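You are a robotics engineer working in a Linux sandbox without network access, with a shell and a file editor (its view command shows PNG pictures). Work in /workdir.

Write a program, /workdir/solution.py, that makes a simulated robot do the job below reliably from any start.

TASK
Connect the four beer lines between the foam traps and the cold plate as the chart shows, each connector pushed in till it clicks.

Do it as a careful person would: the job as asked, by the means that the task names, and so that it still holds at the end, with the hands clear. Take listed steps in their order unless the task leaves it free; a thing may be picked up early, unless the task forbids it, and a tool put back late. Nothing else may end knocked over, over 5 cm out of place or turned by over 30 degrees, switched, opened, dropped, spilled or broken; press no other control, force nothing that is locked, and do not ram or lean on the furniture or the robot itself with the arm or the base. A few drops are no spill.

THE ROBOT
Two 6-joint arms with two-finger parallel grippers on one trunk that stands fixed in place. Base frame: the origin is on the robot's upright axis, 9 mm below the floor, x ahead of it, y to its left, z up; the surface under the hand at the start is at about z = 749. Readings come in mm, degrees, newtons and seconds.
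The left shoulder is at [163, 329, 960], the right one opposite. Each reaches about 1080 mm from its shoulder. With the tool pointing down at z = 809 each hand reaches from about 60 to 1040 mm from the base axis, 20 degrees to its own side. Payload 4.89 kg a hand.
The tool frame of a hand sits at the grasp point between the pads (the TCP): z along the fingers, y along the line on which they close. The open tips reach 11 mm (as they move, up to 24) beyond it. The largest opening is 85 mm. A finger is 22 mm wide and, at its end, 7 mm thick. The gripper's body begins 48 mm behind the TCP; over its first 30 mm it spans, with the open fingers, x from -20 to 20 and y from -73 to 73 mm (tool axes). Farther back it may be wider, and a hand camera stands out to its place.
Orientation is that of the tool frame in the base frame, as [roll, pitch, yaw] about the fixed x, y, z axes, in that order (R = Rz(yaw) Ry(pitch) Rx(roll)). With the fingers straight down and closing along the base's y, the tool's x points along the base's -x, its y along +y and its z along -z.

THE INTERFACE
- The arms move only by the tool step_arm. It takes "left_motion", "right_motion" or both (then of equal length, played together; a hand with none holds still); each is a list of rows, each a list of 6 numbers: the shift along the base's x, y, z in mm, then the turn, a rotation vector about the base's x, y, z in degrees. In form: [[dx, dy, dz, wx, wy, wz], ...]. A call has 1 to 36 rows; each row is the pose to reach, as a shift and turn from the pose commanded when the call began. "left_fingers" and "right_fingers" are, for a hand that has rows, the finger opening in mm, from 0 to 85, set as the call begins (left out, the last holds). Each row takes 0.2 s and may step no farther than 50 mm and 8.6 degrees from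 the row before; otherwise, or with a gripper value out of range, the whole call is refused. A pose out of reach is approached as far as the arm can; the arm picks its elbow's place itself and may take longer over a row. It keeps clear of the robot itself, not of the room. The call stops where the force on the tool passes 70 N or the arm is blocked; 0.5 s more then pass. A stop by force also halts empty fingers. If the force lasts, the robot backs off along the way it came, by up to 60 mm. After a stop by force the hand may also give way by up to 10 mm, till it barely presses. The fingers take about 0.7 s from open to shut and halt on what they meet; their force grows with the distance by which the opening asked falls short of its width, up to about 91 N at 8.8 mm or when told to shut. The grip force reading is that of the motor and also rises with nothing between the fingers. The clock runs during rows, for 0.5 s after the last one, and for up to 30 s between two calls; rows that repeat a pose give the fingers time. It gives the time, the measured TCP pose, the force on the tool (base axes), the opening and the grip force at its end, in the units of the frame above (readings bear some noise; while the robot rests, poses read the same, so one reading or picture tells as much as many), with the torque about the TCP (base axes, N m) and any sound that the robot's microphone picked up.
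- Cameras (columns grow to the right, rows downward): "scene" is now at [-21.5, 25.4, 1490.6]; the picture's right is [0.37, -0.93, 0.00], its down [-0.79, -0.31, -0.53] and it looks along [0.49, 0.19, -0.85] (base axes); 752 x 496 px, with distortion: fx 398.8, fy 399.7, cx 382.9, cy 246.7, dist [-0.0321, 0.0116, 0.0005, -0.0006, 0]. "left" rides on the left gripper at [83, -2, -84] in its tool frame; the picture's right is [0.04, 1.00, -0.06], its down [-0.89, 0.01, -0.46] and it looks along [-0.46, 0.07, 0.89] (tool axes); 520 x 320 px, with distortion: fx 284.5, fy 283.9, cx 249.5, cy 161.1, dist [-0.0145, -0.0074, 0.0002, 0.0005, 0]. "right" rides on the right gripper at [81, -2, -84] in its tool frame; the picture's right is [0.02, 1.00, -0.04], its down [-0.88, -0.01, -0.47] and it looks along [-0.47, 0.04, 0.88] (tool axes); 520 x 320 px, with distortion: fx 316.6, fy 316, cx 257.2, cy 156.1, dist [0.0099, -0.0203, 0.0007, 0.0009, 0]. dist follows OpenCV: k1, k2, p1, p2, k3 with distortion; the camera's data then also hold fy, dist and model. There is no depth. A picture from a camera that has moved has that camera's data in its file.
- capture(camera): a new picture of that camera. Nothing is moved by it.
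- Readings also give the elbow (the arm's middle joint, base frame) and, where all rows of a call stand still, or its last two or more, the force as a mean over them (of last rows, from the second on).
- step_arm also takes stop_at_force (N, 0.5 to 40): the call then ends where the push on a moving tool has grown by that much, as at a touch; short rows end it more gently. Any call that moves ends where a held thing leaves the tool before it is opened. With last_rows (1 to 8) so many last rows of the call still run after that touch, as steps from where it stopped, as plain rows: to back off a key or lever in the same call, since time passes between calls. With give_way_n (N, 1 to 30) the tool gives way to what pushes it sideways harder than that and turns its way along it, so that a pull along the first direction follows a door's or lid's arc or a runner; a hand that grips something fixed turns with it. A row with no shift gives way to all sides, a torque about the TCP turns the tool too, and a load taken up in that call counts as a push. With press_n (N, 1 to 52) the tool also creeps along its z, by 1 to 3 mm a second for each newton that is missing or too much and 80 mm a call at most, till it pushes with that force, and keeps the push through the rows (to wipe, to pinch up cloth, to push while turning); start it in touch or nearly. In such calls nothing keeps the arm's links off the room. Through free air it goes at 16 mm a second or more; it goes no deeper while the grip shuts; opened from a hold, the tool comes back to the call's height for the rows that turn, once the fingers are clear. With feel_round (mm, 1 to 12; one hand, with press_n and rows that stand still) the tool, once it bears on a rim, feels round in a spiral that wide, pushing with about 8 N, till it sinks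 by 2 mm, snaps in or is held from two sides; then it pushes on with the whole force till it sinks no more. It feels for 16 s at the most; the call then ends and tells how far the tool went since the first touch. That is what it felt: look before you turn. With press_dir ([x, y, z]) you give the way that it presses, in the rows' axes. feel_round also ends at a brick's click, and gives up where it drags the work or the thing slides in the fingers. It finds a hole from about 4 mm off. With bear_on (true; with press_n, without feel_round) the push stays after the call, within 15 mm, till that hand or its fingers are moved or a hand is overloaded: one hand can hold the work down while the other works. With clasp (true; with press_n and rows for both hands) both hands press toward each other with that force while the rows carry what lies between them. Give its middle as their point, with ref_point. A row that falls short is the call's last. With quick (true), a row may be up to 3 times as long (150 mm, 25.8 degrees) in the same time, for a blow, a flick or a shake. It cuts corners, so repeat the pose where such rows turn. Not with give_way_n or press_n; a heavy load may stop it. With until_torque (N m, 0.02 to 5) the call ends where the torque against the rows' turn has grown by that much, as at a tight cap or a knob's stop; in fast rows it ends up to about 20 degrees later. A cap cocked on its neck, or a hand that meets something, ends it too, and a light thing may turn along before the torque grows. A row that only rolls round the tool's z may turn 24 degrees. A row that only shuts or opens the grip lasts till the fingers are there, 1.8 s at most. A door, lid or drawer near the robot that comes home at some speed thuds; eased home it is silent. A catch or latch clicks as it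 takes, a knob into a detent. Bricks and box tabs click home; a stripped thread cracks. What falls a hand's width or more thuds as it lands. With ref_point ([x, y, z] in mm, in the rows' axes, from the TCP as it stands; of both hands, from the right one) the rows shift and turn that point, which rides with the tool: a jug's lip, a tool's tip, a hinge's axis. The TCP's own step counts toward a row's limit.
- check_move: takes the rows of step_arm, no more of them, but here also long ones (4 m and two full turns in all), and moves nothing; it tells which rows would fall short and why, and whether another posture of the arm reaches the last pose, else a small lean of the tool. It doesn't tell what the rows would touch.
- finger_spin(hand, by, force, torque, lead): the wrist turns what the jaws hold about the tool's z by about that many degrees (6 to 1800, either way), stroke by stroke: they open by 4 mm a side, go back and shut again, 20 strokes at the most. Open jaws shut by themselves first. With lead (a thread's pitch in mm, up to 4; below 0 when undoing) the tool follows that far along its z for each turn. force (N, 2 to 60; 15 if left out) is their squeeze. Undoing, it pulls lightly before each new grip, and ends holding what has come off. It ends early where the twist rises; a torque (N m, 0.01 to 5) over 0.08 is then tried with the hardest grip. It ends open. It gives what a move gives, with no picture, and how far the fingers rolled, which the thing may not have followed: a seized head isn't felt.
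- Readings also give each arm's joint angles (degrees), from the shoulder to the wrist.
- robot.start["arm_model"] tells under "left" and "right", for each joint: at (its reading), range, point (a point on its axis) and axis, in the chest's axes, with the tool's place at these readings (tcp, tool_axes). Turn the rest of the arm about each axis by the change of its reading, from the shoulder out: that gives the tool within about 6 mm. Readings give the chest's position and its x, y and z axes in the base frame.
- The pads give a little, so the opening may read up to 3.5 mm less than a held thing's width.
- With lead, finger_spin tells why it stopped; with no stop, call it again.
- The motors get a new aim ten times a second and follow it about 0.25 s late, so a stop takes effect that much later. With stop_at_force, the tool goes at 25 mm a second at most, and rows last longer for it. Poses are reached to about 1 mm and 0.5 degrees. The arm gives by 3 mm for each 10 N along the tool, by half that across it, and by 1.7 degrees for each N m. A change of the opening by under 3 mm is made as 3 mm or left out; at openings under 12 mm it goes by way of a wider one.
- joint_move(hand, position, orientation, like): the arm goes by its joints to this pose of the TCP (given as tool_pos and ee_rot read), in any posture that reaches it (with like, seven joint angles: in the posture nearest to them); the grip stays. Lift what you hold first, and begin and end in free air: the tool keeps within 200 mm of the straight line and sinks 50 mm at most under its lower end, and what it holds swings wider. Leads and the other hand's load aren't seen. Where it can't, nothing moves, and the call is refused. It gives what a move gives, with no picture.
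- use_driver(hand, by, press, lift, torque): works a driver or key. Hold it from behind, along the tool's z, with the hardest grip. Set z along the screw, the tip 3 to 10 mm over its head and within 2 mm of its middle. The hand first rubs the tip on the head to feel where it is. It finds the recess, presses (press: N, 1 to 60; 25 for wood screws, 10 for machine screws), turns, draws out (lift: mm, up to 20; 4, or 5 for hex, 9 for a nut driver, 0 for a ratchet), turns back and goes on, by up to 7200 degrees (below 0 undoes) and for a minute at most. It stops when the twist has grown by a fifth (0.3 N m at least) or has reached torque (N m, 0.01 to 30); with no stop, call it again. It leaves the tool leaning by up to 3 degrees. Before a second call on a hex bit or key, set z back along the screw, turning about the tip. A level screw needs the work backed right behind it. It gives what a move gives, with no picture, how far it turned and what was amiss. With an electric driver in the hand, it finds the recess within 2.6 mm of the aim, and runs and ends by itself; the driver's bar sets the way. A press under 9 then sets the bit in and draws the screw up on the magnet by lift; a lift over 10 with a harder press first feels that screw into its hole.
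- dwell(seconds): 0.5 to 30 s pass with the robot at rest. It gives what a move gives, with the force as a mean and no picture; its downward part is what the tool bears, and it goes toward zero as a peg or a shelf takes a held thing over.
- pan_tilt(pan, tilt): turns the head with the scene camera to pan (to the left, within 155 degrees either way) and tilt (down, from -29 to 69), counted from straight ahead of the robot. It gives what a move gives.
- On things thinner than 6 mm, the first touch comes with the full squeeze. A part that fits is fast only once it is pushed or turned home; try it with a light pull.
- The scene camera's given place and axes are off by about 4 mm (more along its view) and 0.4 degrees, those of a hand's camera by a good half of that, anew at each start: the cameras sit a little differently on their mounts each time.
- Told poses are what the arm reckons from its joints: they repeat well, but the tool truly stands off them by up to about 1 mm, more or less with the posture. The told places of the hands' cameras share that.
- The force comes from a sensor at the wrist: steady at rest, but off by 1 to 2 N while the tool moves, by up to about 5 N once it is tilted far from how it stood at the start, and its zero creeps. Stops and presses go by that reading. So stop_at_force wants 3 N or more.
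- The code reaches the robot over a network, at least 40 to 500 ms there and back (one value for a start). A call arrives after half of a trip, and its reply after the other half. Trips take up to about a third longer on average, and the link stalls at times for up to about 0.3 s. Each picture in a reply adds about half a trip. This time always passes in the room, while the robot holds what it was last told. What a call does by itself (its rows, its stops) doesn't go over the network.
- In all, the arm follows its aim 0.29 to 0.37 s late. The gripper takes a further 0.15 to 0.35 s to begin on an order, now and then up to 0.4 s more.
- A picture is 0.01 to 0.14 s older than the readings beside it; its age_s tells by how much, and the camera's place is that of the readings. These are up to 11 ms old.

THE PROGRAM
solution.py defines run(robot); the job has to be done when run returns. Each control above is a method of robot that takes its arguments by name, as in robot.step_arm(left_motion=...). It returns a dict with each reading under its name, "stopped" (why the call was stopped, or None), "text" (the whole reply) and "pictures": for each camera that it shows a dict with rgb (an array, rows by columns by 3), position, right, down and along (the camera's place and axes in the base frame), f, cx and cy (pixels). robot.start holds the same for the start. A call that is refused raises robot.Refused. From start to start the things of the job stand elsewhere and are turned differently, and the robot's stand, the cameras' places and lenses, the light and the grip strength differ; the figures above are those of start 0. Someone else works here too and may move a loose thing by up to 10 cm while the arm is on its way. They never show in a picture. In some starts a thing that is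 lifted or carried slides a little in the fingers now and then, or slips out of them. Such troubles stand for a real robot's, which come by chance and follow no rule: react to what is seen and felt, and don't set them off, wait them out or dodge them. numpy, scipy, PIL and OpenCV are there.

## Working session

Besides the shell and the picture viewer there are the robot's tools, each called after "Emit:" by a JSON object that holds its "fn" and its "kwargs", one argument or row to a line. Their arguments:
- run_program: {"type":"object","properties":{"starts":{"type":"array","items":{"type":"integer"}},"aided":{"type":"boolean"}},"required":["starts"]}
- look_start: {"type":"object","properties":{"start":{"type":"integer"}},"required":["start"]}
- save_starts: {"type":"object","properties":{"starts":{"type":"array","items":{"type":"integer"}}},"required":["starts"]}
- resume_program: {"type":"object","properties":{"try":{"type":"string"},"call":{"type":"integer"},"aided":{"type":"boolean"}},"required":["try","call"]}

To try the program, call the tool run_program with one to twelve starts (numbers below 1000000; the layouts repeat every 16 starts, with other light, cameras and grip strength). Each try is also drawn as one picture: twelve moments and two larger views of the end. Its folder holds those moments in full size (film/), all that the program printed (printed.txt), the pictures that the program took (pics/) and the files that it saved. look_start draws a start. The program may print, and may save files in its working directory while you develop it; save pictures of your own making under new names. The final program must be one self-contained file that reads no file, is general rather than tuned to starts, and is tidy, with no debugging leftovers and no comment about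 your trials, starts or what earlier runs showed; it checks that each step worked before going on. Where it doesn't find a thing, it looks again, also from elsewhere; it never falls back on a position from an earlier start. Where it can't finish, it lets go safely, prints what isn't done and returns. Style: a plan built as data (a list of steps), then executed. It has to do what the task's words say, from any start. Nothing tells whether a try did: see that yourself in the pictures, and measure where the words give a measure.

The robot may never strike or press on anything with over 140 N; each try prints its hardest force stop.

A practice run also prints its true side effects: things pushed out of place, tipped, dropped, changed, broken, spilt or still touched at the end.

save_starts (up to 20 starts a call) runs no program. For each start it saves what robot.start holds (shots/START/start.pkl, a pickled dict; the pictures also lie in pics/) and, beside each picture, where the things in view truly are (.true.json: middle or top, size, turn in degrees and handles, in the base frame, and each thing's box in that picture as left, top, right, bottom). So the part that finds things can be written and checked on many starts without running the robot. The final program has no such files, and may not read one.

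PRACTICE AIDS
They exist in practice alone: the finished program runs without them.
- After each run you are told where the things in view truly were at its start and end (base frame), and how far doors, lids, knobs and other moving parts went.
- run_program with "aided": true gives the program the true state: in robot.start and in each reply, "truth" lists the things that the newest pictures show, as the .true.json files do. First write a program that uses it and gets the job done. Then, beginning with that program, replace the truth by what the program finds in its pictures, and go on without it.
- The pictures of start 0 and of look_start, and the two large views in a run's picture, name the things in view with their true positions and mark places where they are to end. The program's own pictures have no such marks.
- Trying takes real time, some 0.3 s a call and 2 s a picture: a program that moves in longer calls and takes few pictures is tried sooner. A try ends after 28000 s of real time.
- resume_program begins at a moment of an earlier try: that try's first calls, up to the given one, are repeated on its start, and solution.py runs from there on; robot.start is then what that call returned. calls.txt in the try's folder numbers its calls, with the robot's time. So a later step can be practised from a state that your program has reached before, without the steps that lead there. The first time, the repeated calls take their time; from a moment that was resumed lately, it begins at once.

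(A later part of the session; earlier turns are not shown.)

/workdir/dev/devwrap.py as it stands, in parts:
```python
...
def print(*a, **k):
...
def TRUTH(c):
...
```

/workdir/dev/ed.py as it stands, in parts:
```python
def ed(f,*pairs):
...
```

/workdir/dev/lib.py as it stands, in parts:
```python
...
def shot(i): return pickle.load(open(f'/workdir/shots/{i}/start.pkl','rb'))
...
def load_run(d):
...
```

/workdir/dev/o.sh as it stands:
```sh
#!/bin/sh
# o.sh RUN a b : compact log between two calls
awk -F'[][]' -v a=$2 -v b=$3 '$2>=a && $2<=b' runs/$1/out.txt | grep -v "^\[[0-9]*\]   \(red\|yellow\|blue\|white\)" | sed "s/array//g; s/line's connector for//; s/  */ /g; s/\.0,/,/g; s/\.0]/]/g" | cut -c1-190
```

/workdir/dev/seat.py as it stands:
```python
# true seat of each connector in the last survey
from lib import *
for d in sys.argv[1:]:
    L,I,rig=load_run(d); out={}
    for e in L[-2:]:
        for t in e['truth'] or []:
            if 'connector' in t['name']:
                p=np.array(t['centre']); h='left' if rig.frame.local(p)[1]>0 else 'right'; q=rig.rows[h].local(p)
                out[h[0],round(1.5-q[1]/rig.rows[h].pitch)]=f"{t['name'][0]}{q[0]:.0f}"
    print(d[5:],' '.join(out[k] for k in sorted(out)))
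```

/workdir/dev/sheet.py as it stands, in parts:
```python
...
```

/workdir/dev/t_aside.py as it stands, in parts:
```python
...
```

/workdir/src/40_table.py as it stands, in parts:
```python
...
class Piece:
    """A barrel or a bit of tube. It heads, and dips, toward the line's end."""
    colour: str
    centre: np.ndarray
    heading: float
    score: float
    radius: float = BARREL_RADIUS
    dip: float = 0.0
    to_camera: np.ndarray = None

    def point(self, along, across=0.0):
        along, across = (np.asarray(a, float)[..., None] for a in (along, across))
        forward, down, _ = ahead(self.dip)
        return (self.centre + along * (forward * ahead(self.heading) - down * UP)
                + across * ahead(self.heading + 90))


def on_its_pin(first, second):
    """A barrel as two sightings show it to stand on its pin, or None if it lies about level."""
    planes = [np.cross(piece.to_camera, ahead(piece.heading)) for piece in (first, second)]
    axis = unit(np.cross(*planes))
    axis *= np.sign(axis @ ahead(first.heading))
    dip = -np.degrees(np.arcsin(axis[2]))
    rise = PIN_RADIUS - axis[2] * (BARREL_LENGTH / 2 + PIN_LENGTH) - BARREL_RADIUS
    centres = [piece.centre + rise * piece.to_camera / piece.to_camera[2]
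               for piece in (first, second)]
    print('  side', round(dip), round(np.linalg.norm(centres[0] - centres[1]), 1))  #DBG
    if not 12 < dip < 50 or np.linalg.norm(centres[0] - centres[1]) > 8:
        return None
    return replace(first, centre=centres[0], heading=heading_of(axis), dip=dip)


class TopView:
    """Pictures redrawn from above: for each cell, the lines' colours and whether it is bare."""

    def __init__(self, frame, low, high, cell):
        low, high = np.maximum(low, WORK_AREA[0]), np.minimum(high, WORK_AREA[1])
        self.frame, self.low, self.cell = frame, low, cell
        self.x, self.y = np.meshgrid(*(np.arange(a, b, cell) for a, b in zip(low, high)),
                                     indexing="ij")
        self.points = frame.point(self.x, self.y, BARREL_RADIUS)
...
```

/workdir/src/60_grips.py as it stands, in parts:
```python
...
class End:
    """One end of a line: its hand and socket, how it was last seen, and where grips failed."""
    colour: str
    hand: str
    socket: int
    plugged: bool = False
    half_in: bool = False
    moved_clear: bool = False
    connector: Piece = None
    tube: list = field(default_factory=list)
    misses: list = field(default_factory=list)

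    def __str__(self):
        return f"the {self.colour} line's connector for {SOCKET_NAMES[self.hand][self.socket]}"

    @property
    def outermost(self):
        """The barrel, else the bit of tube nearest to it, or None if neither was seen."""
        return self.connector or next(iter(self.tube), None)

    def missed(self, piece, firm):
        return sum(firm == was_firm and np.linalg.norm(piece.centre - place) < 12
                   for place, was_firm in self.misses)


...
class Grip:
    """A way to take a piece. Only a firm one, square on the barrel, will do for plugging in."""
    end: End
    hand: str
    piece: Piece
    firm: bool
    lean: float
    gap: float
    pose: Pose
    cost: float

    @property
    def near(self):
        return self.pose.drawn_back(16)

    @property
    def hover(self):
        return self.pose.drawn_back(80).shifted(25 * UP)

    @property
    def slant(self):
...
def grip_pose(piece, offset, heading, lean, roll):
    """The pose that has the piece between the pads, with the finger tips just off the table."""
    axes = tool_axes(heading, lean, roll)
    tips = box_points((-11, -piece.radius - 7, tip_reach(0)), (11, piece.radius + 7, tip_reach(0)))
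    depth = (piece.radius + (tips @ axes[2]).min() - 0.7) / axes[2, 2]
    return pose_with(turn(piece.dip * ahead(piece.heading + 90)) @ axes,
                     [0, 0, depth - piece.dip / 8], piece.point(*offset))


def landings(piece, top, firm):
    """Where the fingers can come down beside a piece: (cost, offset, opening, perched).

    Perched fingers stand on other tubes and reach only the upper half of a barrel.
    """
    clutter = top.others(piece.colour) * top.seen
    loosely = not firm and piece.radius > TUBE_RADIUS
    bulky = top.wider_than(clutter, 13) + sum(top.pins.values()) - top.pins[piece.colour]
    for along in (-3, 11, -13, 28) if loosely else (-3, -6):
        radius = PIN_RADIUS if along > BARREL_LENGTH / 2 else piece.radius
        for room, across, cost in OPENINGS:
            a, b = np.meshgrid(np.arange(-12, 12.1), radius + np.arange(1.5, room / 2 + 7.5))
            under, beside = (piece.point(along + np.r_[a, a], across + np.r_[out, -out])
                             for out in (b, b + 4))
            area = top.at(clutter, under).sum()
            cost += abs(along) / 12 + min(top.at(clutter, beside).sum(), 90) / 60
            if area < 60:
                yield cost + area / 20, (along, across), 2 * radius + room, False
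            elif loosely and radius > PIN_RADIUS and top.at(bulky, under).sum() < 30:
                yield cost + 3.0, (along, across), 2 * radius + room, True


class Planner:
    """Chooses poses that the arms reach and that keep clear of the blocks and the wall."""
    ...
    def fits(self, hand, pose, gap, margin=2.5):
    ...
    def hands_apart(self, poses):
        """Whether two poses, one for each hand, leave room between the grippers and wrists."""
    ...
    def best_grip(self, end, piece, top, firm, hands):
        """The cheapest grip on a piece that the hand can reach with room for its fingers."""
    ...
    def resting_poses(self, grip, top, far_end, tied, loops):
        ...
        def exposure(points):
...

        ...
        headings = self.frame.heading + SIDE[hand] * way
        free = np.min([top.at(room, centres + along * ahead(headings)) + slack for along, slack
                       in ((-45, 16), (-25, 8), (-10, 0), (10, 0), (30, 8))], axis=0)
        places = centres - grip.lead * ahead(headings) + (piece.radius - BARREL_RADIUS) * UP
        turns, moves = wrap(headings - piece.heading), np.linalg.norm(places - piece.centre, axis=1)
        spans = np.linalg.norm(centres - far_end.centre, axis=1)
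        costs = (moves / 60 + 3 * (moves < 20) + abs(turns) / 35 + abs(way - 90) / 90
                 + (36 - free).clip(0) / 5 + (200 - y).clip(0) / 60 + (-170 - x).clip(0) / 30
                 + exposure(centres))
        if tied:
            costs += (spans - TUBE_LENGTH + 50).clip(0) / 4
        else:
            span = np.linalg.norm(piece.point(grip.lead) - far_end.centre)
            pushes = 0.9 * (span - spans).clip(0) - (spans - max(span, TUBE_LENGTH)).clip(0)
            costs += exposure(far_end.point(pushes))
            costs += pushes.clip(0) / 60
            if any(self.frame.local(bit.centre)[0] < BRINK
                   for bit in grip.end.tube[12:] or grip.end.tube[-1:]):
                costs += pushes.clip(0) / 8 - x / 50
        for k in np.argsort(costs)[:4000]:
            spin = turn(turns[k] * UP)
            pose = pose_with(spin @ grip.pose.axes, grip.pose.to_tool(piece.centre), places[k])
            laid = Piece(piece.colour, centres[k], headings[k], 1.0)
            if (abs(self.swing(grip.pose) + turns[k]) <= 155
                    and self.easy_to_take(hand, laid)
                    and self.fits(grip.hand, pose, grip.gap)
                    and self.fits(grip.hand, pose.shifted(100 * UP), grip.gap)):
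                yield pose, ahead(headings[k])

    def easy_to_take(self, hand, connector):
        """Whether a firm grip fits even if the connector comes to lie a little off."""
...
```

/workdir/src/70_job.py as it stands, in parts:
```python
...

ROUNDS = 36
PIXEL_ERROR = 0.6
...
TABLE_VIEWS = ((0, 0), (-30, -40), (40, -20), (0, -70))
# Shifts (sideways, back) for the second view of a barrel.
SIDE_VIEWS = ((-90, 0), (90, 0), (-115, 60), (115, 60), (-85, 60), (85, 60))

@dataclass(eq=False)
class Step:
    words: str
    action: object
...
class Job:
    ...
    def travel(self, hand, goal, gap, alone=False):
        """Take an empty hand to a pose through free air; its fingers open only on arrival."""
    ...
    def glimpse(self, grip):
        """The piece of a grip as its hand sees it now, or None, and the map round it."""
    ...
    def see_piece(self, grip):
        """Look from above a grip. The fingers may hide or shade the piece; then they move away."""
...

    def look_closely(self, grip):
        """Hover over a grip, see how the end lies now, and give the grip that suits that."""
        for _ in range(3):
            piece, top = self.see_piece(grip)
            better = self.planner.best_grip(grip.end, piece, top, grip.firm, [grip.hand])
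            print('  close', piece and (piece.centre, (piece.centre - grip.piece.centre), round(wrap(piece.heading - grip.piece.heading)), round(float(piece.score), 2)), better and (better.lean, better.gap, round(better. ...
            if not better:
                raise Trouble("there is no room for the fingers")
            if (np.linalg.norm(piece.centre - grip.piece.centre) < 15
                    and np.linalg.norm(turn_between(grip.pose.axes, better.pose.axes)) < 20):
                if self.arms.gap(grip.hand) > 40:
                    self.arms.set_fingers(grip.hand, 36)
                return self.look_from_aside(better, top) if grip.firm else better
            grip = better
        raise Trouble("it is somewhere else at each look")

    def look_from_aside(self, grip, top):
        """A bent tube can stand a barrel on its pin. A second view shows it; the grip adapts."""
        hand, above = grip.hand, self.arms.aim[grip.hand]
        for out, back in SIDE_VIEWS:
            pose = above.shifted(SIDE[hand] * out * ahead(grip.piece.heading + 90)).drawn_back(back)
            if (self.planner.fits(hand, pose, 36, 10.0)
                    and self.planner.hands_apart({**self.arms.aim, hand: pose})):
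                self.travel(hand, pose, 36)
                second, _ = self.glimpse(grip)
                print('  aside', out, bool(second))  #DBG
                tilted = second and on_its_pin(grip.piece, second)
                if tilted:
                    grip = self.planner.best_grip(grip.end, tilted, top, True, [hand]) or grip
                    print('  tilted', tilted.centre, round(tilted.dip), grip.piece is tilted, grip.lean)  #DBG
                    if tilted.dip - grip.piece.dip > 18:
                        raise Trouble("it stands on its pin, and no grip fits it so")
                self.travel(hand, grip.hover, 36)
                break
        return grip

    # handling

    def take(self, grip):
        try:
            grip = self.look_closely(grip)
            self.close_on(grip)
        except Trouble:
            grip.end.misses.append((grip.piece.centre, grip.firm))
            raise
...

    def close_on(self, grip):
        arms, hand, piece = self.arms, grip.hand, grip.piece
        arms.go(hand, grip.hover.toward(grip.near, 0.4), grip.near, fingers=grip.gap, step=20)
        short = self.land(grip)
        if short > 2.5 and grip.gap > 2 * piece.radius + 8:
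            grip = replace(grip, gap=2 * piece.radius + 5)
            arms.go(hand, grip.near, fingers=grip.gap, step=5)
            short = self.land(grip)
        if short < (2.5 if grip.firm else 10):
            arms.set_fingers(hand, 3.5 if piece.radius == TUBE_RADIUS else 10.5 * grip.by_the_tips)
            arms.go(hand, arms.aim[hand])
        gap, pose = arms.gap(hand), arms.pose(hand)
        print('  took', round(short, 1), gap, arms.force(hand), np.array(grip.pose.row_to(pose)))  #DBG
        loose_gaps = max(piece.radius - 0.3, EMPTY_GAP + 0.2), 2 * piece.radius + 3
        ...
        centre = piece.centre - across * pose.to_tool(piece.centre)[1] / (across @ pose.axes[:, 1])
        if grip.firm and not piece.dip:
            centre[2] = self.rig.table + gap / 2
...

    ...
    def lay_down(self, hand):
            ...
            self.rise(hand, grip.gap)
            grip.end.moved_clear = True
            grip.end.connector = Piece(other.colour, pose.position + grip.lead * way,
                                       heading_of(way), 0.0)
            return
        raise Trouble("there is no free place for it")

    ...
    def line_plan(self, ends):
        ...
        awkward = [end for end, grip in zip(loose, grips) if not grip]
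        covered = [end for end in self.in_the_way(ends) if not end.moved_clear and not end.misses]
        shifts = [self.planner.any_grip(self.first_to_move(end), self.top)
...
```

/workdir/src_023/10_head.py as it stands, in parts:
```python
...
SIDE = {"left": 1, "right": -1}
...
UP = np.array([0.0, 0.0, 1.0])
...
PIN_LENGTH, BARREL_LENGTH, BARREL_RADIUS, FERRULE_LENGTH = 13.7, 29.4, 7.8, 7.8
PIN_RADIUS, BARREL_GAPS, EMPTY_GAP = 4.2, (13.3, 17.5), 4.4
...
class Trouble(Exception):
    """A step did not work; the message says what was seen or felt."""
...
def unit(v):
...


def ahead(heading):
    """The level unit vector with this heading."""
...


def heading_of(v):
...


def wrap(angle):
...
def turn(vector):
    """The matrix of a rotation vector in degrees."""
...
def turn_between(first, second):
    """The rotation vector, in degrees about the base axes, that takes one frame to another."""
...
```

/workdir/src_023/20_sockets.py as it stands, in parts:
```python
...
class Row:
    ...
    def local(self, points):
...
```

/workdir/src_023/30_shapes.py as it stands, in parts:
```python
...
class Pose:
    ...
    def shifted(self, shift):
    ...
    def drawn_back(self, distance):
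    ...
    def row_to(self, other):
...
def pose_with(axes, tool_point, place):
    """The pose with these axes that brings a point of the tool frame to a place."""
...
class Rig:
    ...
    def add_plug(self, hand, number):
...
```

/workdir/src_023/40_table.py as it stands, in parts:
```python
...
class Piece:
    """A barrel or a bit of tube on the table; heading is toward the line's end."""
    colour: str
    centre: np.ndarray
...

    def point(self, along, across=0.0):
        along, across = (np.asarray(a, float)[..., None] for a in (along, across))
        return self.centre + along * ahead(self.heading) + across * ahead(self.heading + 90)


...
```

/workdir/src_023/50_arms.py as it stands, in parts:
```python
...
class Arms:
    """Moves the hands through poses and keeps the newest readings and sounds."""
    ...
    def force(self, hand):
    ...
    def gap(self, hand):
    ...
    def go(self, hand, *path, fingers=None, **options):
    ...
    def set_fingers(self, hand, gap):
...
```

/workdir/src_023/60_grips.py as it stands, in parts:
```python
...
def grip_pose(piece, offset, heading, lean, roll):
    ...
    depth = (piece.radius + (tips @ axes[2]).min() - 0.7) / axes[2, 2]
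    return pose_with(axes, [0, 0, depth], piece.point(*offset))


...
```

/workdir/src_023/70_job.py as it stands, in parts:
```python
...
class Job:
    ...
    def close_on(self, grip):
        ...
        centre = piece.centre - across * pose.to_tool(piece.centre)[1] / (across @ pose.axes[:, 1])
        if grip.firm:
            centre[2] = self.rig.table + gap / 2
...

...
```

```bash
cd /workdir && d=$(ls runs | tail -1); dev/o.sh $d 0 2000 | grep -E "STEP (take|lay|push home|open)|Trying|steer| side|tilted|All four|Stopped" | cut -c1-140 | head -60; python3 dev/seat.py runs/$d
```

```text
[2] STEP take the red ALE
[11] side 30 1.8
[11] tilted [402.2 251. 749.6] 30 False 11.0
[11] Trying again: could not take the red ALE: it stands on its pin, and no grip fits it so
[16] STEP take the red ALE
[25] side 30 1.6
[25] tilted [402.2 250.9 749.5] 30 False 11.0
[25] Trying again: could not take the red ALE: it stands on its pin, and no grip fits it so
[30] STEP take the red ALE
[40] STEP lay the red ALE in the clear
[52] STEP take the red ALE
[58] side 37 2.2
[58] tilted [366.4 371.4 752.2] 37 False 11.0
[58] Trying again: could not take the red ALE: it stands on its pin, and no grip fits it so
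[63] STEP take the yellow PALE
[70] STEP lay the yellow PALE in the clear
[82] STEP take the yellow PALE
[88] side 1 3.2
[95] STEP take the yellow socket 1
[101] side -2 3.9
[112] STEP push home the yellow PALE
[163] STEP push home the yellow socket 1
[197] STEP take the white CIDER
[206] STEP lay the white CIDER in the clear
[215] STEP take the red ALE
[231] Trying again: could not take the red ALE: the fingers stand 22 mm apart, 4 mm above their place
[236] STEP take the white CIDER
[243] STEP lay the white CIDER in the clear
[252] STEP take the red ALE
[258] side 19 3.4
[258] tilted [364.5 297.8 744.4] 19 True 11.0
[264] STEP take the red socket 2
[270] side 3 2.3
[282] STEP push home the red ALE
[385] STEP push home the red socket 2
[402] steer 6 5.7 [3.1 1.7 1.7]
[423] STEP take the white CIDER
[430] STEP lay the white CIDER in the clear
[442] STEP take the white CIDER
[448] side 0 3.6
[455] STEP take the white socket 3
[461] side 0 2.9
[473] STEP push home the white CIDER
[477] Trying again: could not push home the white CIDER: the white line's connector for CIDER has slipped; the fingers are 0 mm apart
[477] STEP open the empty hand
[480] STEP take it out of the way
[486] STEP push home the white socket 3
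[518] STEP take the white CIDER
[524] side 12 2.5
[524] tilted [389.2 266.9 741.1] 12 True 13
[539] Trying again: could not take the white CIDER: the fingers stand 21 mm apart, 11 mm above their place
[544] STEP take the white CIDER
[553] STEP lay the white CIDER in the clear
[565] STEP take the white CIDER
[571] side 11 2.9
[582] STEP push home the white CIDER
[611] steer 6 5.4 [-3.6 -1.2 0.7]
[634] All four lines are connected as the chart shows.
033_start104 r-12 y-12 b-13 w-12 y-12 r-12 w-12 b-12
```

```bash
cd /workdir && dev/o.sh 033_start104 252 385 | grep -E "close|took|push [-0-9]|gap|caught|pull|snap" | sed 's/array//g' | cut -c1-150 | head -30; PYTHONPATH=dev:$PYTHONPATH python3 - <<'E'
from lib import *
for d in ['runs/033_start104']:
    L,I,rig=load_run(d)
    for c in I['calls']:
        s=c['read'].get('stopped')
        if s and 'limit' in s: print(d,c['n'],c['stack'][:5],s[:90],rig.frame.local(c['read']['left_tool_pos']),c['read']['left_ee_rot'])
E
```

```text
[255] close (([368.3, 297.9, 738.8]), ([1.4, 3. , 0. ]), -11, 1.52) (11, 21.6, 5.9) [([367, 297, 746], 62), ([300, -23, 741], 81)]
[264] took 1.9 16.0 [ 1. -1. 17.6] [ 1.8 -0.2 5.7 -0.1 -0.8 -0.4]
[267] close (([300.2, -24.4, 738.8]), ([ 0. , -2.9, 0. ]), 0, 1.5) (11, 29.6, 0.3) [([364, 299, 744], 68), ([300, -23, 741], 82)]
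[277] took 0.2 15.5 [0.7 0.3 0.2] [ 0.2 0.3 0.2 0.1 0.2 -0.1]
[288] push 0 -8 3.8
[292] push 0 0 -0.1
[297] push -2 0 -0.1
[304] push 2 0 0.0
[311] push -4 0 -0.0
[315] push 4 0 0.6
[322] push -6 0 -0.1
[329] push -1 1.5 -0.0
[333] push -1 -1.5 -0.0
[339] push 1 1.5 0.0
[346] push 1 -1.5 0.2
[350] push -3 1.5 0.0
[357] push -3 -1.5 -0.2
[364] push 6 0 4.0
[368] caught 5.4
[372] push+ 40 14.2 [-31.2 -2.3 4.6] ['snap']
[373] push+ 0 14.5 [-3.1 -5. -1. ] ['snap']
[373] STEP try it with a light pull
[374] push+ -3 14.4 [ 3.7 -2.5 -0.6] ['snap']
[375] push+ -3 14.4 [ 4. -2.3 -0.5] ['snap']
[375] pull 14.4 [ 4. -2.3 -0.5] ['snap'] True
[376] push+ 15 14.3 [-17. 0.5 6.4] ['snap']
[377] push+ 25 14.3 [-22.5 -2.2 10.4] ['snap']
[378] push+ 25 14.4 [-24.9 -3.1 11.2] ['snap']
[379] push+ 0 14.5 [-0.8 -0.3 2.6] ['snap']
runs/033_start104 145 ['shift', 'press', 'press_till_click', 'push_home', 'execute'] stopped in row 2 (left hand): the force on the tool passed its limit at 70 N (the readings [-45.  151.6  58.4] [173.8, 13.4, -179.7]
```

```bash
cd /workdir && PYTHONPATH=dev:$PYTHONPATH python3 - <<'E'
from ed import ed
ed('src/60_grips.py',
('''    moved_clear: bool = False
''','''    moved_clear: bool = False
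    dip: float = 0.0
'''),
('''                    and self.easy_to_take(hand, laid)
''','''                    and all(self.easy_to_take(hand, replace(laid, dip=dip))
                            for dip in {0.0, grip.end.dip})
'''))
ed('src/70_job.py',
('''                if tilted:
                    grip = self.planner''','''                grip.end.dip = tilted.dip if tilted else 0.0
                if tilted:
                    grip = self.planner'''),
('''                    if tilted.dip - grip.piece.dip > 18:
                        raise Trouble("it stands on its pin, and no grip fits it so")
''','''                if grip.end.dip - grip.piece.dip > 18:
                    raise Trouble("it stands on its pin, and no grip fits it so")
'''))
E
python3 dev/mkresume.py runs/023_start104 104 runs/021_start72 blue
```

```text
2002 solution.py
```

Emit:
{"fn": "resume_program", "kwargs": {
  "try": "023_start104",
  "call": 260,
  "aided": true
}}

```text
start 104: the program ran to its end; ended at 1700 s after 828 calls; force stops 0; side effects: none; picture: runs/034_start104/film.png
truly, at the start (base frame, mm): red beer line middle [424.0, 174.0, 736.0]; red connector middle [413.0, 419.0, 739.0], turned 0.0 degrees; red connector middle [422.0, -51.0, 742.0], turned 9.0 degrees; yellow beer line middle [321.0, 258.0, 735.0]; yellow connector middle [317.0, 499.0, 739.0], turned 166.0 degrees; yellow connector middle [395.0, 28.0, 739.0], turned 17.0 degrees; blue beer line middle [368.0, 180.0, 737.0]; blue connector middle [345.0, 416.0, 739.0], turned 18.0 degrees; blue connector middle [303.0, -53.0, 739.0], turned 150.0 degrees; white beer line middle [249.0, 174.0, 735.0]; white connector middle [255.0, 419.0, 739.0], turned -178.0 degrees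; white connector middle [236.0, -71.0, 739.0], turned -7.0 degrees; line chart middle [686.0, 169.0, 873.0], turned -90.0 degrees; tweed purse middle [588.0, -217.0, 743.0]; whisky box middle [399.0, -200.0, 749.0], turned -90.0 degrees; shortbread box middle [479.0, -250.0, 750.0], turned -91.0 degrees
truly, at the end (base frame, mm): red beer line middle [339.0, 228.0, 757.0]; red connector middle [430.0, 389.0, 771.0], turned -87.0 degrees; red connector middle [436.0, 81.0, 771.0], turned 97.0 degrees; yellow beer line middle [314.0, 222.0, 746.0]; yellow connector middle [431.0, 340.0, 770.0], turned 105.0 degrees; yellow connector middle [435.0, 129.0, 770.0], turned -81.0 degrees; blue beer line middle [332.0, 126.0, 751.0]; blue connector middle [432.0, 291.0, 770.0], turned -94.0 degrees; blue connector middle [438.0, -18.0, 770.0], turned -85.0 degrees; white beer line middle [327.0, 163.0, 764.0]; white connector middle [433.0, 242.0, 770.0], turned 91.0 degrees; white connector middle [437.0, 31.0, 770.0], turned 86.0 degrees; whisky box middle [329.0, -201.0, 749.0], turned -87.0 degrees; whisky box middle [399.0, -200.0, 749.0], turned -90.0 degrees; whisky box middle [259.0, -203.0, 749.0], turned -89.0 degrees; shortbread box middle [479.0, -250.0, 750.0], turned -91.0 degrees
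```

```bash
cd /workdir && d=$(ls runs | tail -1); dev/o.sh $d 0 2000 | grep -E "STEP (lay|push home|open)|Trying|steer|  lay|tilted|All four|Stopped" | cut -c1-140 | head -40; python3 dev/seat.py runs/$d
```

```text
[11] tilted [402.5 250.9 749.1] 29 False 11.0
[11] Trying again: could not take the red ALE: it stands on its pin, and no grip fits it so
[25] tilted [401.8 250.9 749.2] 30 False 11.0
[25] Trying again: could not take the red ALE: it stands on its pin, and no grip fits it so
[37] STEP lay the red ALE in the clear
[57] STEP lay the yellow PALE in the clear
[99] STEP push home the yellow PALE
[132] STEP push home the yellow socket 1
[175] STEP lay the white CIDER in the clear
[217] STEP push home the white CIDER
[250] STEP push home the white socket 3
[292] STEP lay the red ALE in the clear
[312] STEP lay the red ALE in the clear
[331] STEP lay the red ALE in the clear
[346] Trying again: could not take the red ALE: there is no room for the fingers
[354] Trying again: could not take the red ALE: there is no room for the fingers
[367] STEP lay the red ALE in the clear
[382] Trying again: could not take the red ALE: there is no room for the fingers
[390] Trying again: could not take the red ALE: there is no room for the fingers
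[403] STEP lay the red ALE in the clear
[422] STEP lay the red ALE in the clear
[442] STEP lay the red ALE in the clear
[461] STEP lay the red ALE in the clear
[482] STEP lay the red ALE in the clear
[501] STEP lay the red ALE in the clear
[516] Trying again: could not take the red ALE: there is no room for the fingers
[524] Trying again: could not take the red ALE: there is no room for the fingers
[536] STEP lay the red ALE in the clear
[555] STEP lay the red ALE in the clear
[570] Trying again: could not take the red ALE: there is no room for the fingers
[578] Trying again: could not take the red ALE: there is no room for the fingers
[593] STEP lay the red ALE in the clear
[612] STEP lay the red ALE in the clear
[631] STEP lay the red ALE in the clear
[650] STEP lay the red ALE in the clear
[670] STEP lay the red ALE in the clear
[689] STEP lay the red ALE in the clear
[709] STEP lay the red socket 2 in the clear
[727] tilted [336. 277. 750.3] 32 True 11.0
[750] STEP push home the red ALE
034_start104 r-12 y-12 b-12 w-12 y-12 r-12 w-12 b-12
```

```bash
cd /workdir && dev/o.sh 034_start104 28 730 | grep -E "\] lay \[|red left" | sed 's/array//g' | cut -c1-100 | uniq -f1 | head -48; cat dev/t_seq.py | head -20
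```

```text
[39] lay [-102.6 111.2 30.4] [-56.6 44.4 0. 0. -0. 103.2]
[59] lay [-133.3 193.7 30.5] [ -12. -108.3 0. -0. 0. 29.7]
[177] lay [-109.3 231.7 30.9] [68.9 3.2 0. 0. -0. 3.7]
[294] lay [-119.9 152.6 24.6] [-32.5 -19.2 0. -0. -0. 83.2]
[314] lay [-122. 94.4 25.1] [-21.1 -4.3 0. 0. -0. 51. ]
[333] lay [-97.4 113.6 25.4] [19.8 16.6 0. 0. 0. 36.4]
[369] lay [-122.8 104.3 25.9] [-21.5 -7.4 0. -0. -0. 38.7]
[405] lay [-86.3 113.1 24.5] [32.9 11.7 0. 0. 0. 27.8]
[424] lay [-109.9 101.2 24.9] [-18.3 -10.5 0. -0. 0. 32.1]
[444] lay [-121.7 89.3 24.8] [-13.5 -13.9 0. 0. 0. 32.2]
[463] lay [-85.3 113.5 25.6] [35.7 23.9 0. -0. -0. 37.5]
[484] lay [-109.2 101.6 25.4] [-18.5 -10.4 0. 0. -0. 27.8]
[503] lay [-123.2 91.9 25.1] [-15.7 -11.9 0. -0. 0. 47.8]
[538] lay [-97.5 113.5 24.8] [26.6 23. 0. -0. 0. 28.2]
[557] lay [-133.8 77.5 25.3] [-34.8 -37.1 0. -0. 0. 31.1]
[595] lay [-97.7 113.5 25. ] [35. 35.9 0. 0. 0. 21.5]
[614] lay [-123. 103.9 24.8] [-21.5 -10.4 0. -0. -0. 40.1]
[633] lay [-98. 113.3 25.1] [23.7 11.2 0. -0. 0. 21.4]
[652] lay [-110.2 101. 24.9] [-12.9 -13.3 0. 0. -0. 27.6]
[672] lay [-123.3 91.9 25.4] [-12.5 -10.8 0. 0. -0. 42.9]
[691] lay [-85.8 113.3 25.3] [36. 23.4 0. 0. -0. 29.9]
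[711] lay [-112.7 -275.1 26.6] [-18.4 -36.2 0. -0. -0. -2.7]
# t_seq.py RUN [a b]: all surveys of a run as photo top views, with the next step
from lib import *
import re
d=sys.argv[1]; L,I,rig=load_run(d); a,b=(map(int,sys.argv[2:4]) if len(sys.argv)>2 else (0,9999)); ims=[]
steps=[(int(m[1]),m[2]) for l in open(d+'/out.txt') if (m:=re.match(r"\[(\d+)\] STEP (.*)",l))]
S=[e for e in L if 'survey' in e['stack']]
X,Y=np.meshgrid(np.arange(30,-300,-1.3),np.arange(400,-420,-1.3),indexing='ij'); P=rig.frame.point(X,Y,6)
for f,g in zip(S[::2],S[1::2]):
    if not a<=g['n']<=b: continue
    im=np.where((Y>0)[...,None],rect(View(f['pic'],f['corr']),P),rect(View(g['pic'],g['corr']),P)).copy()
    s=next((w for n,w in steps if n==g['n']),'').replace("line's connector for ",'')
    cv2.putText(im,f"{g['n']} {s}",(4,im.shape[0]-6),0,.5,(255,255,255),1); ims.append(im)
sheet(ims[:15],'dev/s.png',3,1.0)
```

```bash
cd /workdir && sed -i 's/sheet(ims\[:15\],.dev\/s.png.,3,1.0)/sheet(ims[:15],"dev\/s.png",3,0.8)/' dev/t_seq.py && PYTHONPATH=dev:$PYTHONPATH python3 dev/t_seq.py runs/034_start104 28 430
```

```text
(no output)
```

View /workdir/dev/s.png

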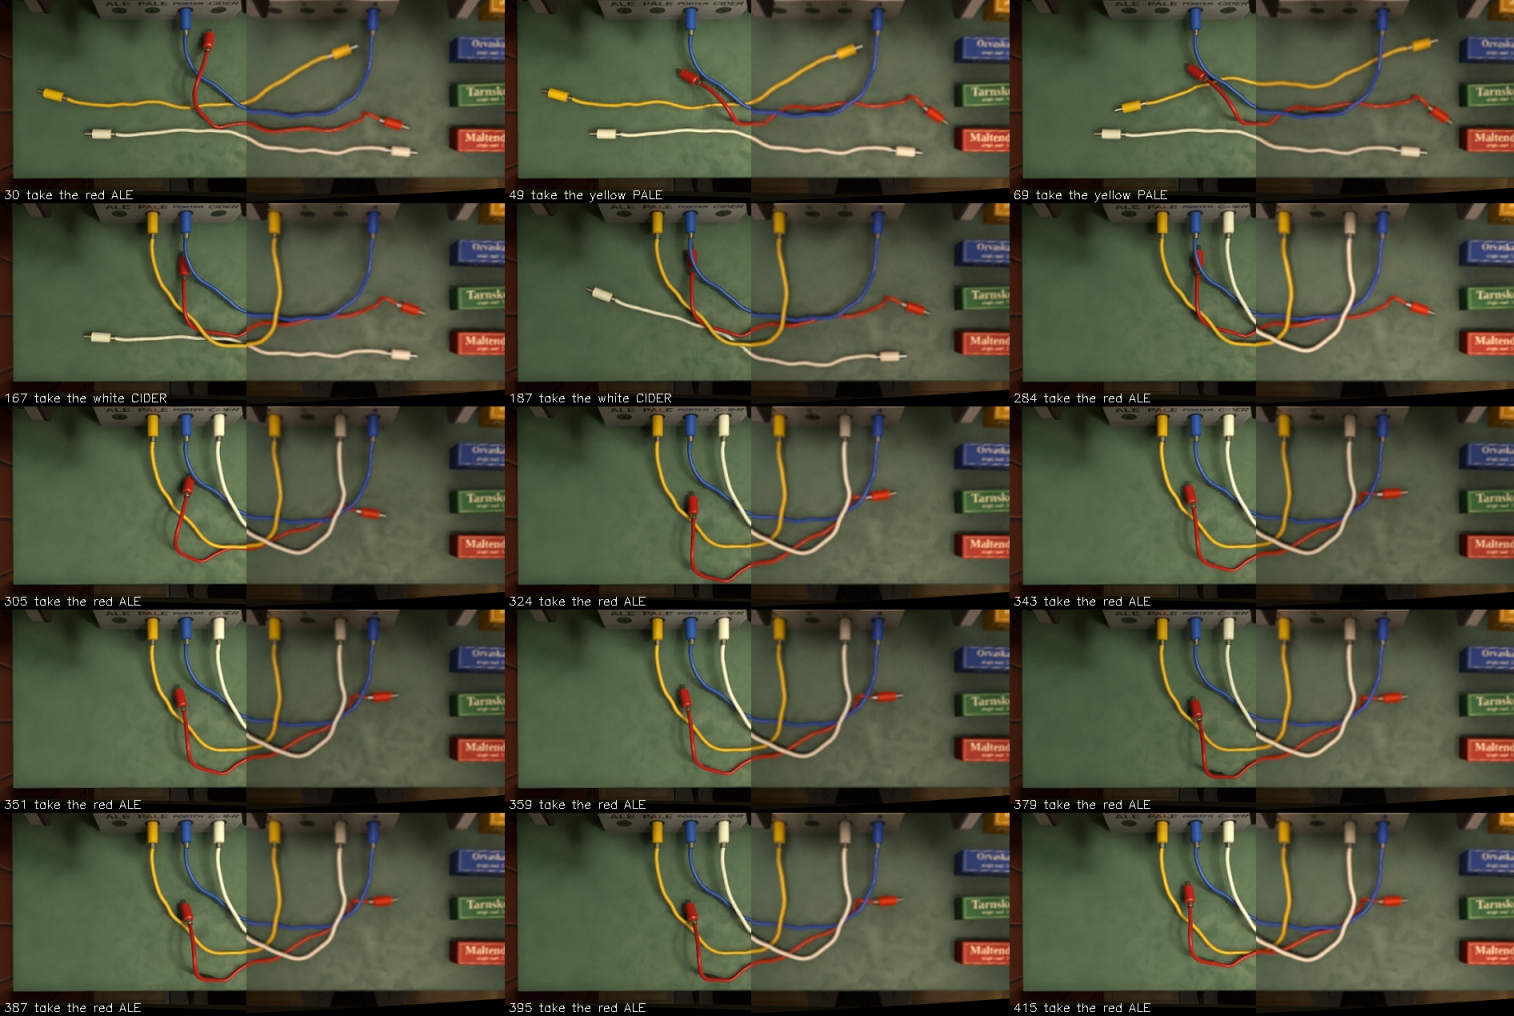

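```bash
cd /workdir && PYTHONPATH=dev:$PYTHONPATH python3 - <<'E'
from ed import ed
ed('src/60_grips.py',
('''    moved_clear: bool = False
''',''),
('''    misses: list = field(default_factory=list)
''','''    misses: list = field(default_factory=list)
    laid_at: list = field(default_factory=list)
'''),
('''how it was last seen, and where grips failed."""''','''how it was last seen, and what was tried."""'''),
('''                 + exposure(centres))
''','''                 + exposure(centres))
        tried = sum(np.linalg.norm(centres - place, axis=1) < 50 for place in grip.end.laid_at)
        costs += tried ** 2
'''))
ed('src/70_job.py',
('''            grip.end.moved_clear = True
''',''),
('''                                       heading_of(way), 0.0)
''','''                                       heading_of(way), 0.0)
            grip.end.laid_at.append(grip.end.connector.centre)
'''),
("if not end.moved_clear and","if not end.laid_at and"))
E
grep -n moved_clear src/*.py; python3 dev/mkresume.py runs/023_start104 104 runs/021_start72 blue
```

```text
2004 solution.py
```

Emit:
{"fn": "resume_program", "kwargs": {
  "try": "023_start104",
  "call": 260,
  "aided": true
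}}

```text
start 104: the program ran to its end; ended at 1702 s after 798 calls; force stops 0; side effects: none; picture: runs/035_start104/film.png
truly, at the start (base frame, mm): red beer line middle [424.0, 174.0, 736.0]; red connector middle [413.0, 419.0, 739.0], turned 0.0 degrees; red connector middle [422.0, -51.0, 742.0], turned 9.0 degrees; yellow beer line middle [321.0, 258.0, 735.0]; yellow connector middle [317.0, 499.0, 739.0], turned 166.0 degrees; yellow connector middle [395.0, 28.0, 739.0], turned 17.0 degrees; blue beer line middle [368.0, 180.0, 737.0]; blue connector middle [345.0, 416.0, 739.0], turned 18.0 degrees; blue connector middle [303.0, -53.0, 739.0], turned 150.0 degrees; white beer line middle [249.0, 174.0, 735.0]; white connector middle [255.0, 419.0, 739.0], turned -178.0 degrees; white connector middle [236.0, -71.0, 739.0], turned -7.0 degrees; line chart middle [686.0, 169.0, 873.0], turned -90.0 degrees; tweed purse middle [588.0, -217.0, 743.0]; whisky box middle [399.0, -200.0, 749.0], turned -90.0 degrees; shortbread box middle [479.0, -250.0, 750.0], turned -91.0 degrees
truly, at the end (base frame, mm): red beer line middle [227.0, 91.0, 748.0]; red connector middle [317.0, 138.0, 743.0], turned -136.0 degrees; red connector middle [256.0, -110.0, 741.0], turned 114.0 degrees; yellow beer line middle [311.0, 230.0, 754.0]; yellow connector middle [431.0, 340.0, 770.0], turned 98.0 degrees; yellow connector middle [435.0, 130.0, 770.0], turned -86.0 degrees; blue beer line middle [331.0, 126.0, 754.0]; blue connector middle [431.0, 291.0, 770.0], turned -92.0 degrees; blue connector middle [438.0, -18.0, 770.0], turned -84.0 degrees; white beer line middle [313.0, 124.0, 759.0]; white connector middle [433.0, 242.0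, 770.0], turned 92.0 degrees; white connector middle [437.0, 31.0, 770.0], turned 88.0 degrees; whisky box middle [328.0, -202.0, 749.0], turned -87.0 degrees; whisky box middle [399.0, -200.0, 749.0], turned -90.0 degrees; whisky box middle [258.0, -203.0, 749.0], turned -88.0 degrees; shortbread box middle [479.0, -250.0, 750.0], turned -91.0 degrees
```

```bash
cd /workdir && d=$(ls runs | tail -1); dev/o.sh $d 0 2000 | grep -E "STEP (lay|push home|open)|Trying|steer|\] lay|tilted|All four|Stopped" | cut -c1-140 | head -40; python3 dev/seat.py runs/$d
```

```text
[11] tilted [401.8 251. 750.1] 32 False 11.0
[11] Trying again: could not take the red ALE: it stands on its pin, and no grip fits it so
[25] tilted [402.2 250.9 749.5] 30 False 11.0
[25] Trying again: could not take the red ALE: it stands on its pin, and no grip fits it so
[37] STEP lay the red ALE in the clear
[39] lay [-102.8 111.2 29.9] [-56. 43.9 0. 0. 0. 102.5]
[56] STEP lay the yellow PALE in the clear
[58] lay [-133.2 192.8 30.6] [ -11.9 -108.4 0. 0. -0. 29.5]
[98] STEP push home the yellow PALE
[149] STEP push home the yellow socket 1
[192] STEP lay the white CIDER in the clear
[194] lay [-109.2 232.7 31.2] [67.7 3.7 0. -0. -0. 2.5]
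[234] STEP push home the white CIDER
[264] STEP push home the white socket 3
[304] STEP lay the red ALE in the clear
[306] lay [-119.6 153.5 24.6] [-23.3 -11.5 0. 0. 0. 74.8]
[320] Trying again: could not take the red ALE: there is no room for the fingers
[328] Trying again: could not take the red ALE: there is no room for the fingers
[340] STEP lay the red ALE in the clear
[342] lay [-121.5 94.7 25. ] [-17.8 -13.2 0. 0. -0. 41.2]
[355] Trying again: could not take the red ALE: there is no room for the fingers
[363] Trying again: could not take the red ALE: there is no room for the fingers
[375] STEP lay the red ALE in the clear
[377] lay [-135.1 91.9 25. ] [-20. -5. 0. 0. -0. 47.]
[394] STEP lay the red ALE in the clear
[396] lay [-140.8 84.3 25.3] [-11.6 -8.7 0. -0. 0. 44.8]
[433] STEP push home the red ALE
[449] steer 6 4.0 [-8.8 0.2 4.9]
[453] steer -6 3.5 [-6.1 0.9 -5.2]
[457] Trying again: could not push home the red ALE: could not ease the pin in: the pin sticks 4 mm deep
[464] lay [ -96.6 -281.7 26.4] [-32.6 -6.3 0. 0. 0. -4.2]
[486] STEP lay the red ALE in the clear
[488] lay [-120.9 148.6 26.8] [ 20. -6.8 0. -0. 0. -12.4]
[504] Trying again: could not take the red ALE: there is no room for the fingers
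[512] Trying again: could not take the red ALE: there is no room for the fingers
[530] Trying again: could not take the red ALE: it is somewhere else at each look
[548] Trying again: could not take the red ALE: it is somewhere else at each look
[563] Trying again: could not take the red ALE: it is not there
[580] Trying again: could not take the red ALE: it is somewhere else at each look
[595] Trying again: could not take the red ALE: it is not there
035_start104 y-12 b-13 w-12 y-12 w-12 b-12 r-196
```

```bash
cd /workdir && PYTHONPATH=dev:$PYTHONPATH python3 - <<'E'
from lib import *
class R: pass
L,I,rig=load_run('runs/035_start104'); r=R(); r.start=shot(0)
for k in (1,2,3): rig.add_plug('left',k)
P=Planner(Arms(r),rig)
for way in (15,45,75,90,120):
    print('way',way)
    for x in (-60,-85,-110,-135,-160):
        s=''
        for y in range(288,60,-12):
            p=Piece('red',rig.frame.point(x,y,7.8),rig.frame.heading+way,1.)
            a=P.easy_to_take('left',p); b=P.easy_to_take('left',replace(p,dip=30))
            s+='.ldB'[a+2*b]
        print('  ',x,s)
E
dev/o.sh 035_start104 404 457 | grep -E "close|side|took|push [-0-9]"| sed 's/array//g' | cut -c1-150;  dev/o.sh 035_start104 512 600 | grep -E "close|side|took|not seen"| sed 's/array//g' | cut -c1-150 | head -12
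```

```text
way 15
   -60 ...................
   -85 ................lll
   -110 .......dddddddddddB
   -135 ......ddddddddddddd
   -160 ..........ddddddddd
way 45
   -60 .....l.............
   -85 ...........l...l..l
   -110 ...........ddBBBBBB
   -135 .........dddddddBBB
   -160 ..............dddBB
way 75
   -60 ...................
   -85 lllllll.....l...l..
   -110 .......lllllllBlllB
   -135 ...........llllBBBB
   -160 ..............lllll
way 90
   -60 ...................
   -85 .lllllll...........
   -110 lllllllllllllllBBll
   -135 ........lllllllllll
   -160 ............lllllll
way 120
   -60 ...................
   -85 llllllllll...l.....
   -110 ...llllllllllllllll
   -135 ..lllllllllllllllll
   -160 ........lllllllllll
[409] close (([279.3, 237.5, 738.8]), ([4.3, 8.4, 0. ]), -14, 1.41) (11, 25.6, 1.8) [([277, 235, 748], 57), ([389, -98, 741], 81)]
[413] took 0.0 15.1 [ 0.5 0.2 -0.1] [-0.3 0.2 0. 0.2 -0.1 0.1]
[417] close (([389.7, -97.9, 738.8]), ([ 0.6, -0.8, 0. ]), -1, 1.54) (11, 29.6, 0.3) [([276, 236, 750], 57), ([389, -98, 741], 81)]
[420] aside -90 True
[420] side 6 1.7
[428] took -0.6 15.5 [0.6 0.1 0.5] [ 0.4 -0.1 -0.4 -0.1 0.2 -0.2]
[437] push 0 -8 9.6
[443] push 0 0 1.0
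[512] close (([269.2, 323.8, 738.8]), ([-1.3, 2.1, 0. ]), 2, 1.41) None [([269, 324, 741], 79), ([332, -83, 740], 91)]
[520] close (([269.4, 323.5, 738.8]), ([-1. , 1.9, 0. ]), 2, 1.39) (-11, 29.6, 3.9) [([269, 324, 741], 79), ([332, -83, 740], 91)]
[525] close (([271.3, 322.5, 738.8]), ([ 1.9, -1.1, 0. ]), -1, 1.51) (22, 29.6, 1.2) [([269, 324, 741], 79), ([332, -83, 740], 91)]
[530] close (([268.7, 323.9, 738.8]), ([-2.6, 1.5, 0. ]), 1, 1.36) (-11, 29.6, 3.9) [([269, 324, 741], 79), ([332, -83, 740], 91)]
[538] close (([269.1, 323.7, 738.8]), ([-1.5, 2.3, 0. ]), 2, 1.41) (-11, 29.6, 6.9) [([269, 324, 741], 79), ([332, -83, 740], 91)]
[543] close (([271.5, 322.4, 738.8]), ([ 2.5, -1.4, 0. ]), -2, 1.52) (11, 29.6, 4.2) [([269, 324, 741], 79), ([332, -83, 740], 91)]
[548] close (([269. , 324. , 738.8]), ([-2.6, 1.6, 0. ]), 2, 1.4) (-11, 29.6, 6.9) [([269, 324, 741], 79), ([332, -83, 740], 91)]
[556] not seen 0
[560] not seen 25
[563] not seen 90
[570] close (([269.1, 323.5, 738.8]), ([-1.4, 1.8, 0. ]), 1, 1.4) (-11, 29.6, 9.9) [([269, 324, 741], 79), ([332, -83, 740], 91)]
[575] close (([271.2, 322.4, 738.8]), ([ 2.2, -1.2, 0. ]), -1, 1.52) (22, 29.6, 7.2) [([269, 324, 741], 79), ([332, -83, 740], 91)]
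```

```bash
cd /workdir && PYTHONPATH=dev:$PYTHONPATH python3 - <<'E'
from ed import ed
ed('src/40_table.py',
('''    """A barrel or a bit of tube. It heads, and dips, toward the line's end."""
''','''    """A barrel or a bit of tube on the table; heading is toward the line's end."""
'''),
('''    dip: float = 0.0
''',''),
('''        forward, down, _ = ahead(self.dip)
        return (self.centre + along * (forward * ahead(self.heading) - down * UP)
                + across * ahead(self.heading + 90))
''','''        return self.centre + along * ahead(self.heading) + across * ahead(self.heading + 90)
'''),
('def on_its_pin','class TopView','''def on_its_pin(first, second):
    """From two sightings: the place under a barrel, and how far its pin props its middle up."""
    planes = [np.cross(piece.to_camera, ahead(piece.heading)) for piece in (first, second)]
    axis = unit(np.cross(*planes))
    axis *= np.sign(axis @ ahead(first.heading))
    dip = -np.degrees(np.arcsin(axis[2]))
    rise = PIN_RADIUS - axis[2] * (BARREL_LENGTH / 2 + PIN_LENGTH) - BARREL_RADIUS
    places = [piece.centre + rise * (piece.to_camera / piece.to_camera[2] - UP)
              for piece in (first, second)]
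    print('  side', round(dip), round(np.linalg.norm(places[0] - places[1]), 1))  #DBG
    if not 18 < dip < 50 or np.linalg.norm(places[0] - places[1]) > 8:
        return first, 0.0
    return replace(first, centre=places[0], heading=heading_of(axis)), rise


'''))
ed('src/60_grips.py',
('''    dip: float = 0.0
''',''),
('''                    and all(self.easy_to_take(hand, replace(laid, dip=dip))
                            for dip in {0.0, grip.end.dip})
''','''                    and self.easy_to_take(hand, laid)
'''),
('''    return pose_with(turn(piece.dip''','''

def landings''','''    return pose_with(axes, [0, 0, depth], piece.point(*offset))
'''),
('''    cost: float

''','''    cost: float
    propped_by: float = 0.0

'''))
ed('src/70_job.py',
("ROUNDS = 36","ROUNDS = 48"),
('''    def look_closely''','''    # handling''','''    def look_closely(self, grip):
        """Hover over a grip, see how the end lies now, and give the grip that suits that."""
        for look in range(3):
            piece, top = self.see_piece(grip)
            better = self.grip_like(grip, piece, top)
            print('  close', piece and (piece.centre, (piece.centre - grip.piece.centre), round(wrap(piece.heading - grip.piece.heading)), round(float(piece.score), 2)), better and (better.lean, better.gap, round(better.cost, 1)), TRUTH(grip.end.colour))  #DBG
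            turned = np.linalg.norm(turn_between(grip.pose.axes, better.pose.axes)) > 20
            if np.linalg.norm(piece.centre - grip.piece.centre) < 15 and (look or not turned):
                if grip.firm:
                    better = self.look_from_aside(better, top)
                self.travel(grip.hand, better.hover, 36)
                return better
            grip = better
        raise Trouble("it is somewhere else at each look")

    def grip_like(self, grip, piece, top):
        grip = self.planner.best_grip(grip.end, piece, top, grip.firm, [grip.hand])
        if not grip:
            raise Trouble("there is no room for the fingers")
        return grip

    def look_from_aside(self, grip, top):
        """A bent tube can stand a barrel on its pin, which only a second view shows."""
        hand, above = grip.hand, self.arms.aim[grip.hand]
        for back, out in SIDE_VIEWS:
            pose = above.shifted(SIDE[hand] * out * ahead(grip.piece.heading + 90)).drawn_back(back)
            if (self.planner.fits(hand, pose, 36, 10.0)
                    and self.planner.hands_apart({**self.arms.aim, hand: pose})):
                self.travel(hand, pose, 36)
                second, _ = self.glimpse(grip)
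                print('  aside', out, bool(second))  #DBG
                if second:
                    piece, rise = on_its_pin(grip.piece, second)
                    return replace(self.grip_like(grip, piece, top), propped_by=rise)
        return grip

'''),
('''# Shifts (sideways, back) for''','''

@dataclass''','''# Shifts (back, sideways) for the second view of a barrel.
SIDE_VIEWS = [(back, side * out) for back, out in ((0, 90), (60, 115), (0, 65), (60, 85), (110, 130))
              for side in (-1, 1)]
'''),
('''    def close_on(self, grip):
        arms, hand, piece = self.arms, grip.hand, grip.piece
''','''    def press_level(self, grip):
        """Hold a propped barrel lightly and press it onto the table, so that it turns level."""
        self.arms.set_fingers(grip.hand, 2 * BARREL_RADIUS - 2)
        self.arms.go(grip.hand, grip.pose.shifted(-(grip.propped_by + 14) * UP), step=1.5,
                     stop_at_force=30)
        print('  pressed', grip.propped_by, np.array(grip.pose.row_to(self.arms.pose(grip.hand))), self.arms.force(grip.hand), self.arms.gap(grip.hand))  #DBG
        self.arms.go(grip.hand, self.arms.pose(grip.hand).shifted(UP))

    def close_on(self, grip):
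        arms, hand, piece = self.arms, grip.hand, grip.piece
        grip = replace(grip, pose=grip.pose.shifted(0.9 * grip.propped_by * UP))
'''),
('''            arms.set_fingers(hand, 3.5 if''','''            if grip.propped_by:
                self.press_level(grip)
            arms.set_fingers(hand, 3.5 if'''),
("if grip.firm and not piece.dip:","if grip.firm:"))
E
PYTHONPATH=dev:$PYTHONPATH python3 dev/t_aside.py "((90,0),(115,60),(65,0),(85,60),(130,110))" runs/03[2-5]*
cat > /tmp/extra.py <<'E'
_plug = Job.plug
def _plug2(self, hand):
    self.arms.look(hand); print('  held', TRUTH(self.held[hand].end.colour))
    _plug(self, hand)
Job.plug = _plug2
E
python3 dev/mkresume.py runs/023_start104 104 runs/021_start72 blue /tmp/extra.py
```

```text
runs/035_start104 409 left
Counter({(90, 0): 63, (115, 60): 19, (85, 60): 2, None: 1})
2010 solution.py
```

Emit:
{"fn": "resume_program", "kwargs": {
  "try": "023_start104",
  "call": 260,
  "aided": true
}}

```text
start 104: the program ran to its end; ended at 997 s after 404 calls; force stops 1, the hardest at 70 N; side effects: none; picture: runs/036_start104/film.png
truly, at the start (base frame, mm): red beer line middle [424.0, 174.0, 736.0]; red connector middle [413.0, 419.0, 739.0], turned 0.0 degrees; red connector middle [422.0, -51.0, 742.0], turned 9.0 degrees; yellow beer line middle [321.0, 258.0, 735.0]; yellow connector middle [317.0, 499.0, 739.0], turned 166.0 degrees; yellow connector middle [395.0, 28.0, 739.0], turned 17.0 degrees; blue beer line middle [368.0, 180.0, 737.0]; blue connector middle [345.0, 416.0, 739.0], turned 18.0 degrees; blue connector middle [303.0, -53.0, 739.0], turned 150.0 degrees; white beer line middle [249.0, 174.0, 735.0]; white connector middle [255.0, 419.0,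 739.0], turned -178.0 degrees; white connector middle [236.0, -71.0, 739.0], turned -7.0 degrees; line chart middle [686.0, 169.0, 873.0], turned -90.0 degrees; tweed purse middle [588.0, -217.0, 743.0]; whisky box middle [399.0, -200.0, 749.0], turned -90.0 degrees; shortbread box middle [479.0, -250.0, 750.0], turned -91.0 degrees
truly, at the end (base frame, mm): red beer line middle [345.0, 233.0, 753.0]; red connector middle [430.0, 389.0, 771.0], turned -88.0 degrees; red connector middle [436.0, 81.0, 770.0], turned 86.0 degrees; yellow beer line middle [313.0, 219.0, 752.0]; yellow connector middle [431.0, 340.0, 770.0], turned 92.0 degrees; yellow connector middle [435.0, 129.0, 770.0], turned 86.0 degrees; blue beer line middle [332.0, 126.0, 755.0]; blue connector middle [432.0, 291.0, 770.0], turned -95.0 degrees; blue connector middle [438.0, -18.0, 770.0], turned -84.0 degrees; white beer line middle [313.0, 123.0, 758.0]; white connector middle [433.0, 242.0, 770.0], turned 98.0 degrees; white connector middle [437.0, 31.0, 770.0], turned 45.0 degrees; whisky box middle [329.0, -201.0, 749.0], turned -87.0 degrees; whisky box middle [399.0, -200.0, 749.0], turned -90.0 degrees; whisky box middle [259.0, -203.0, 749.0], turned -89.0 degrees; shortbread box middle [479.0, -250.0, 750.0], turned -91.0 degrees
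```

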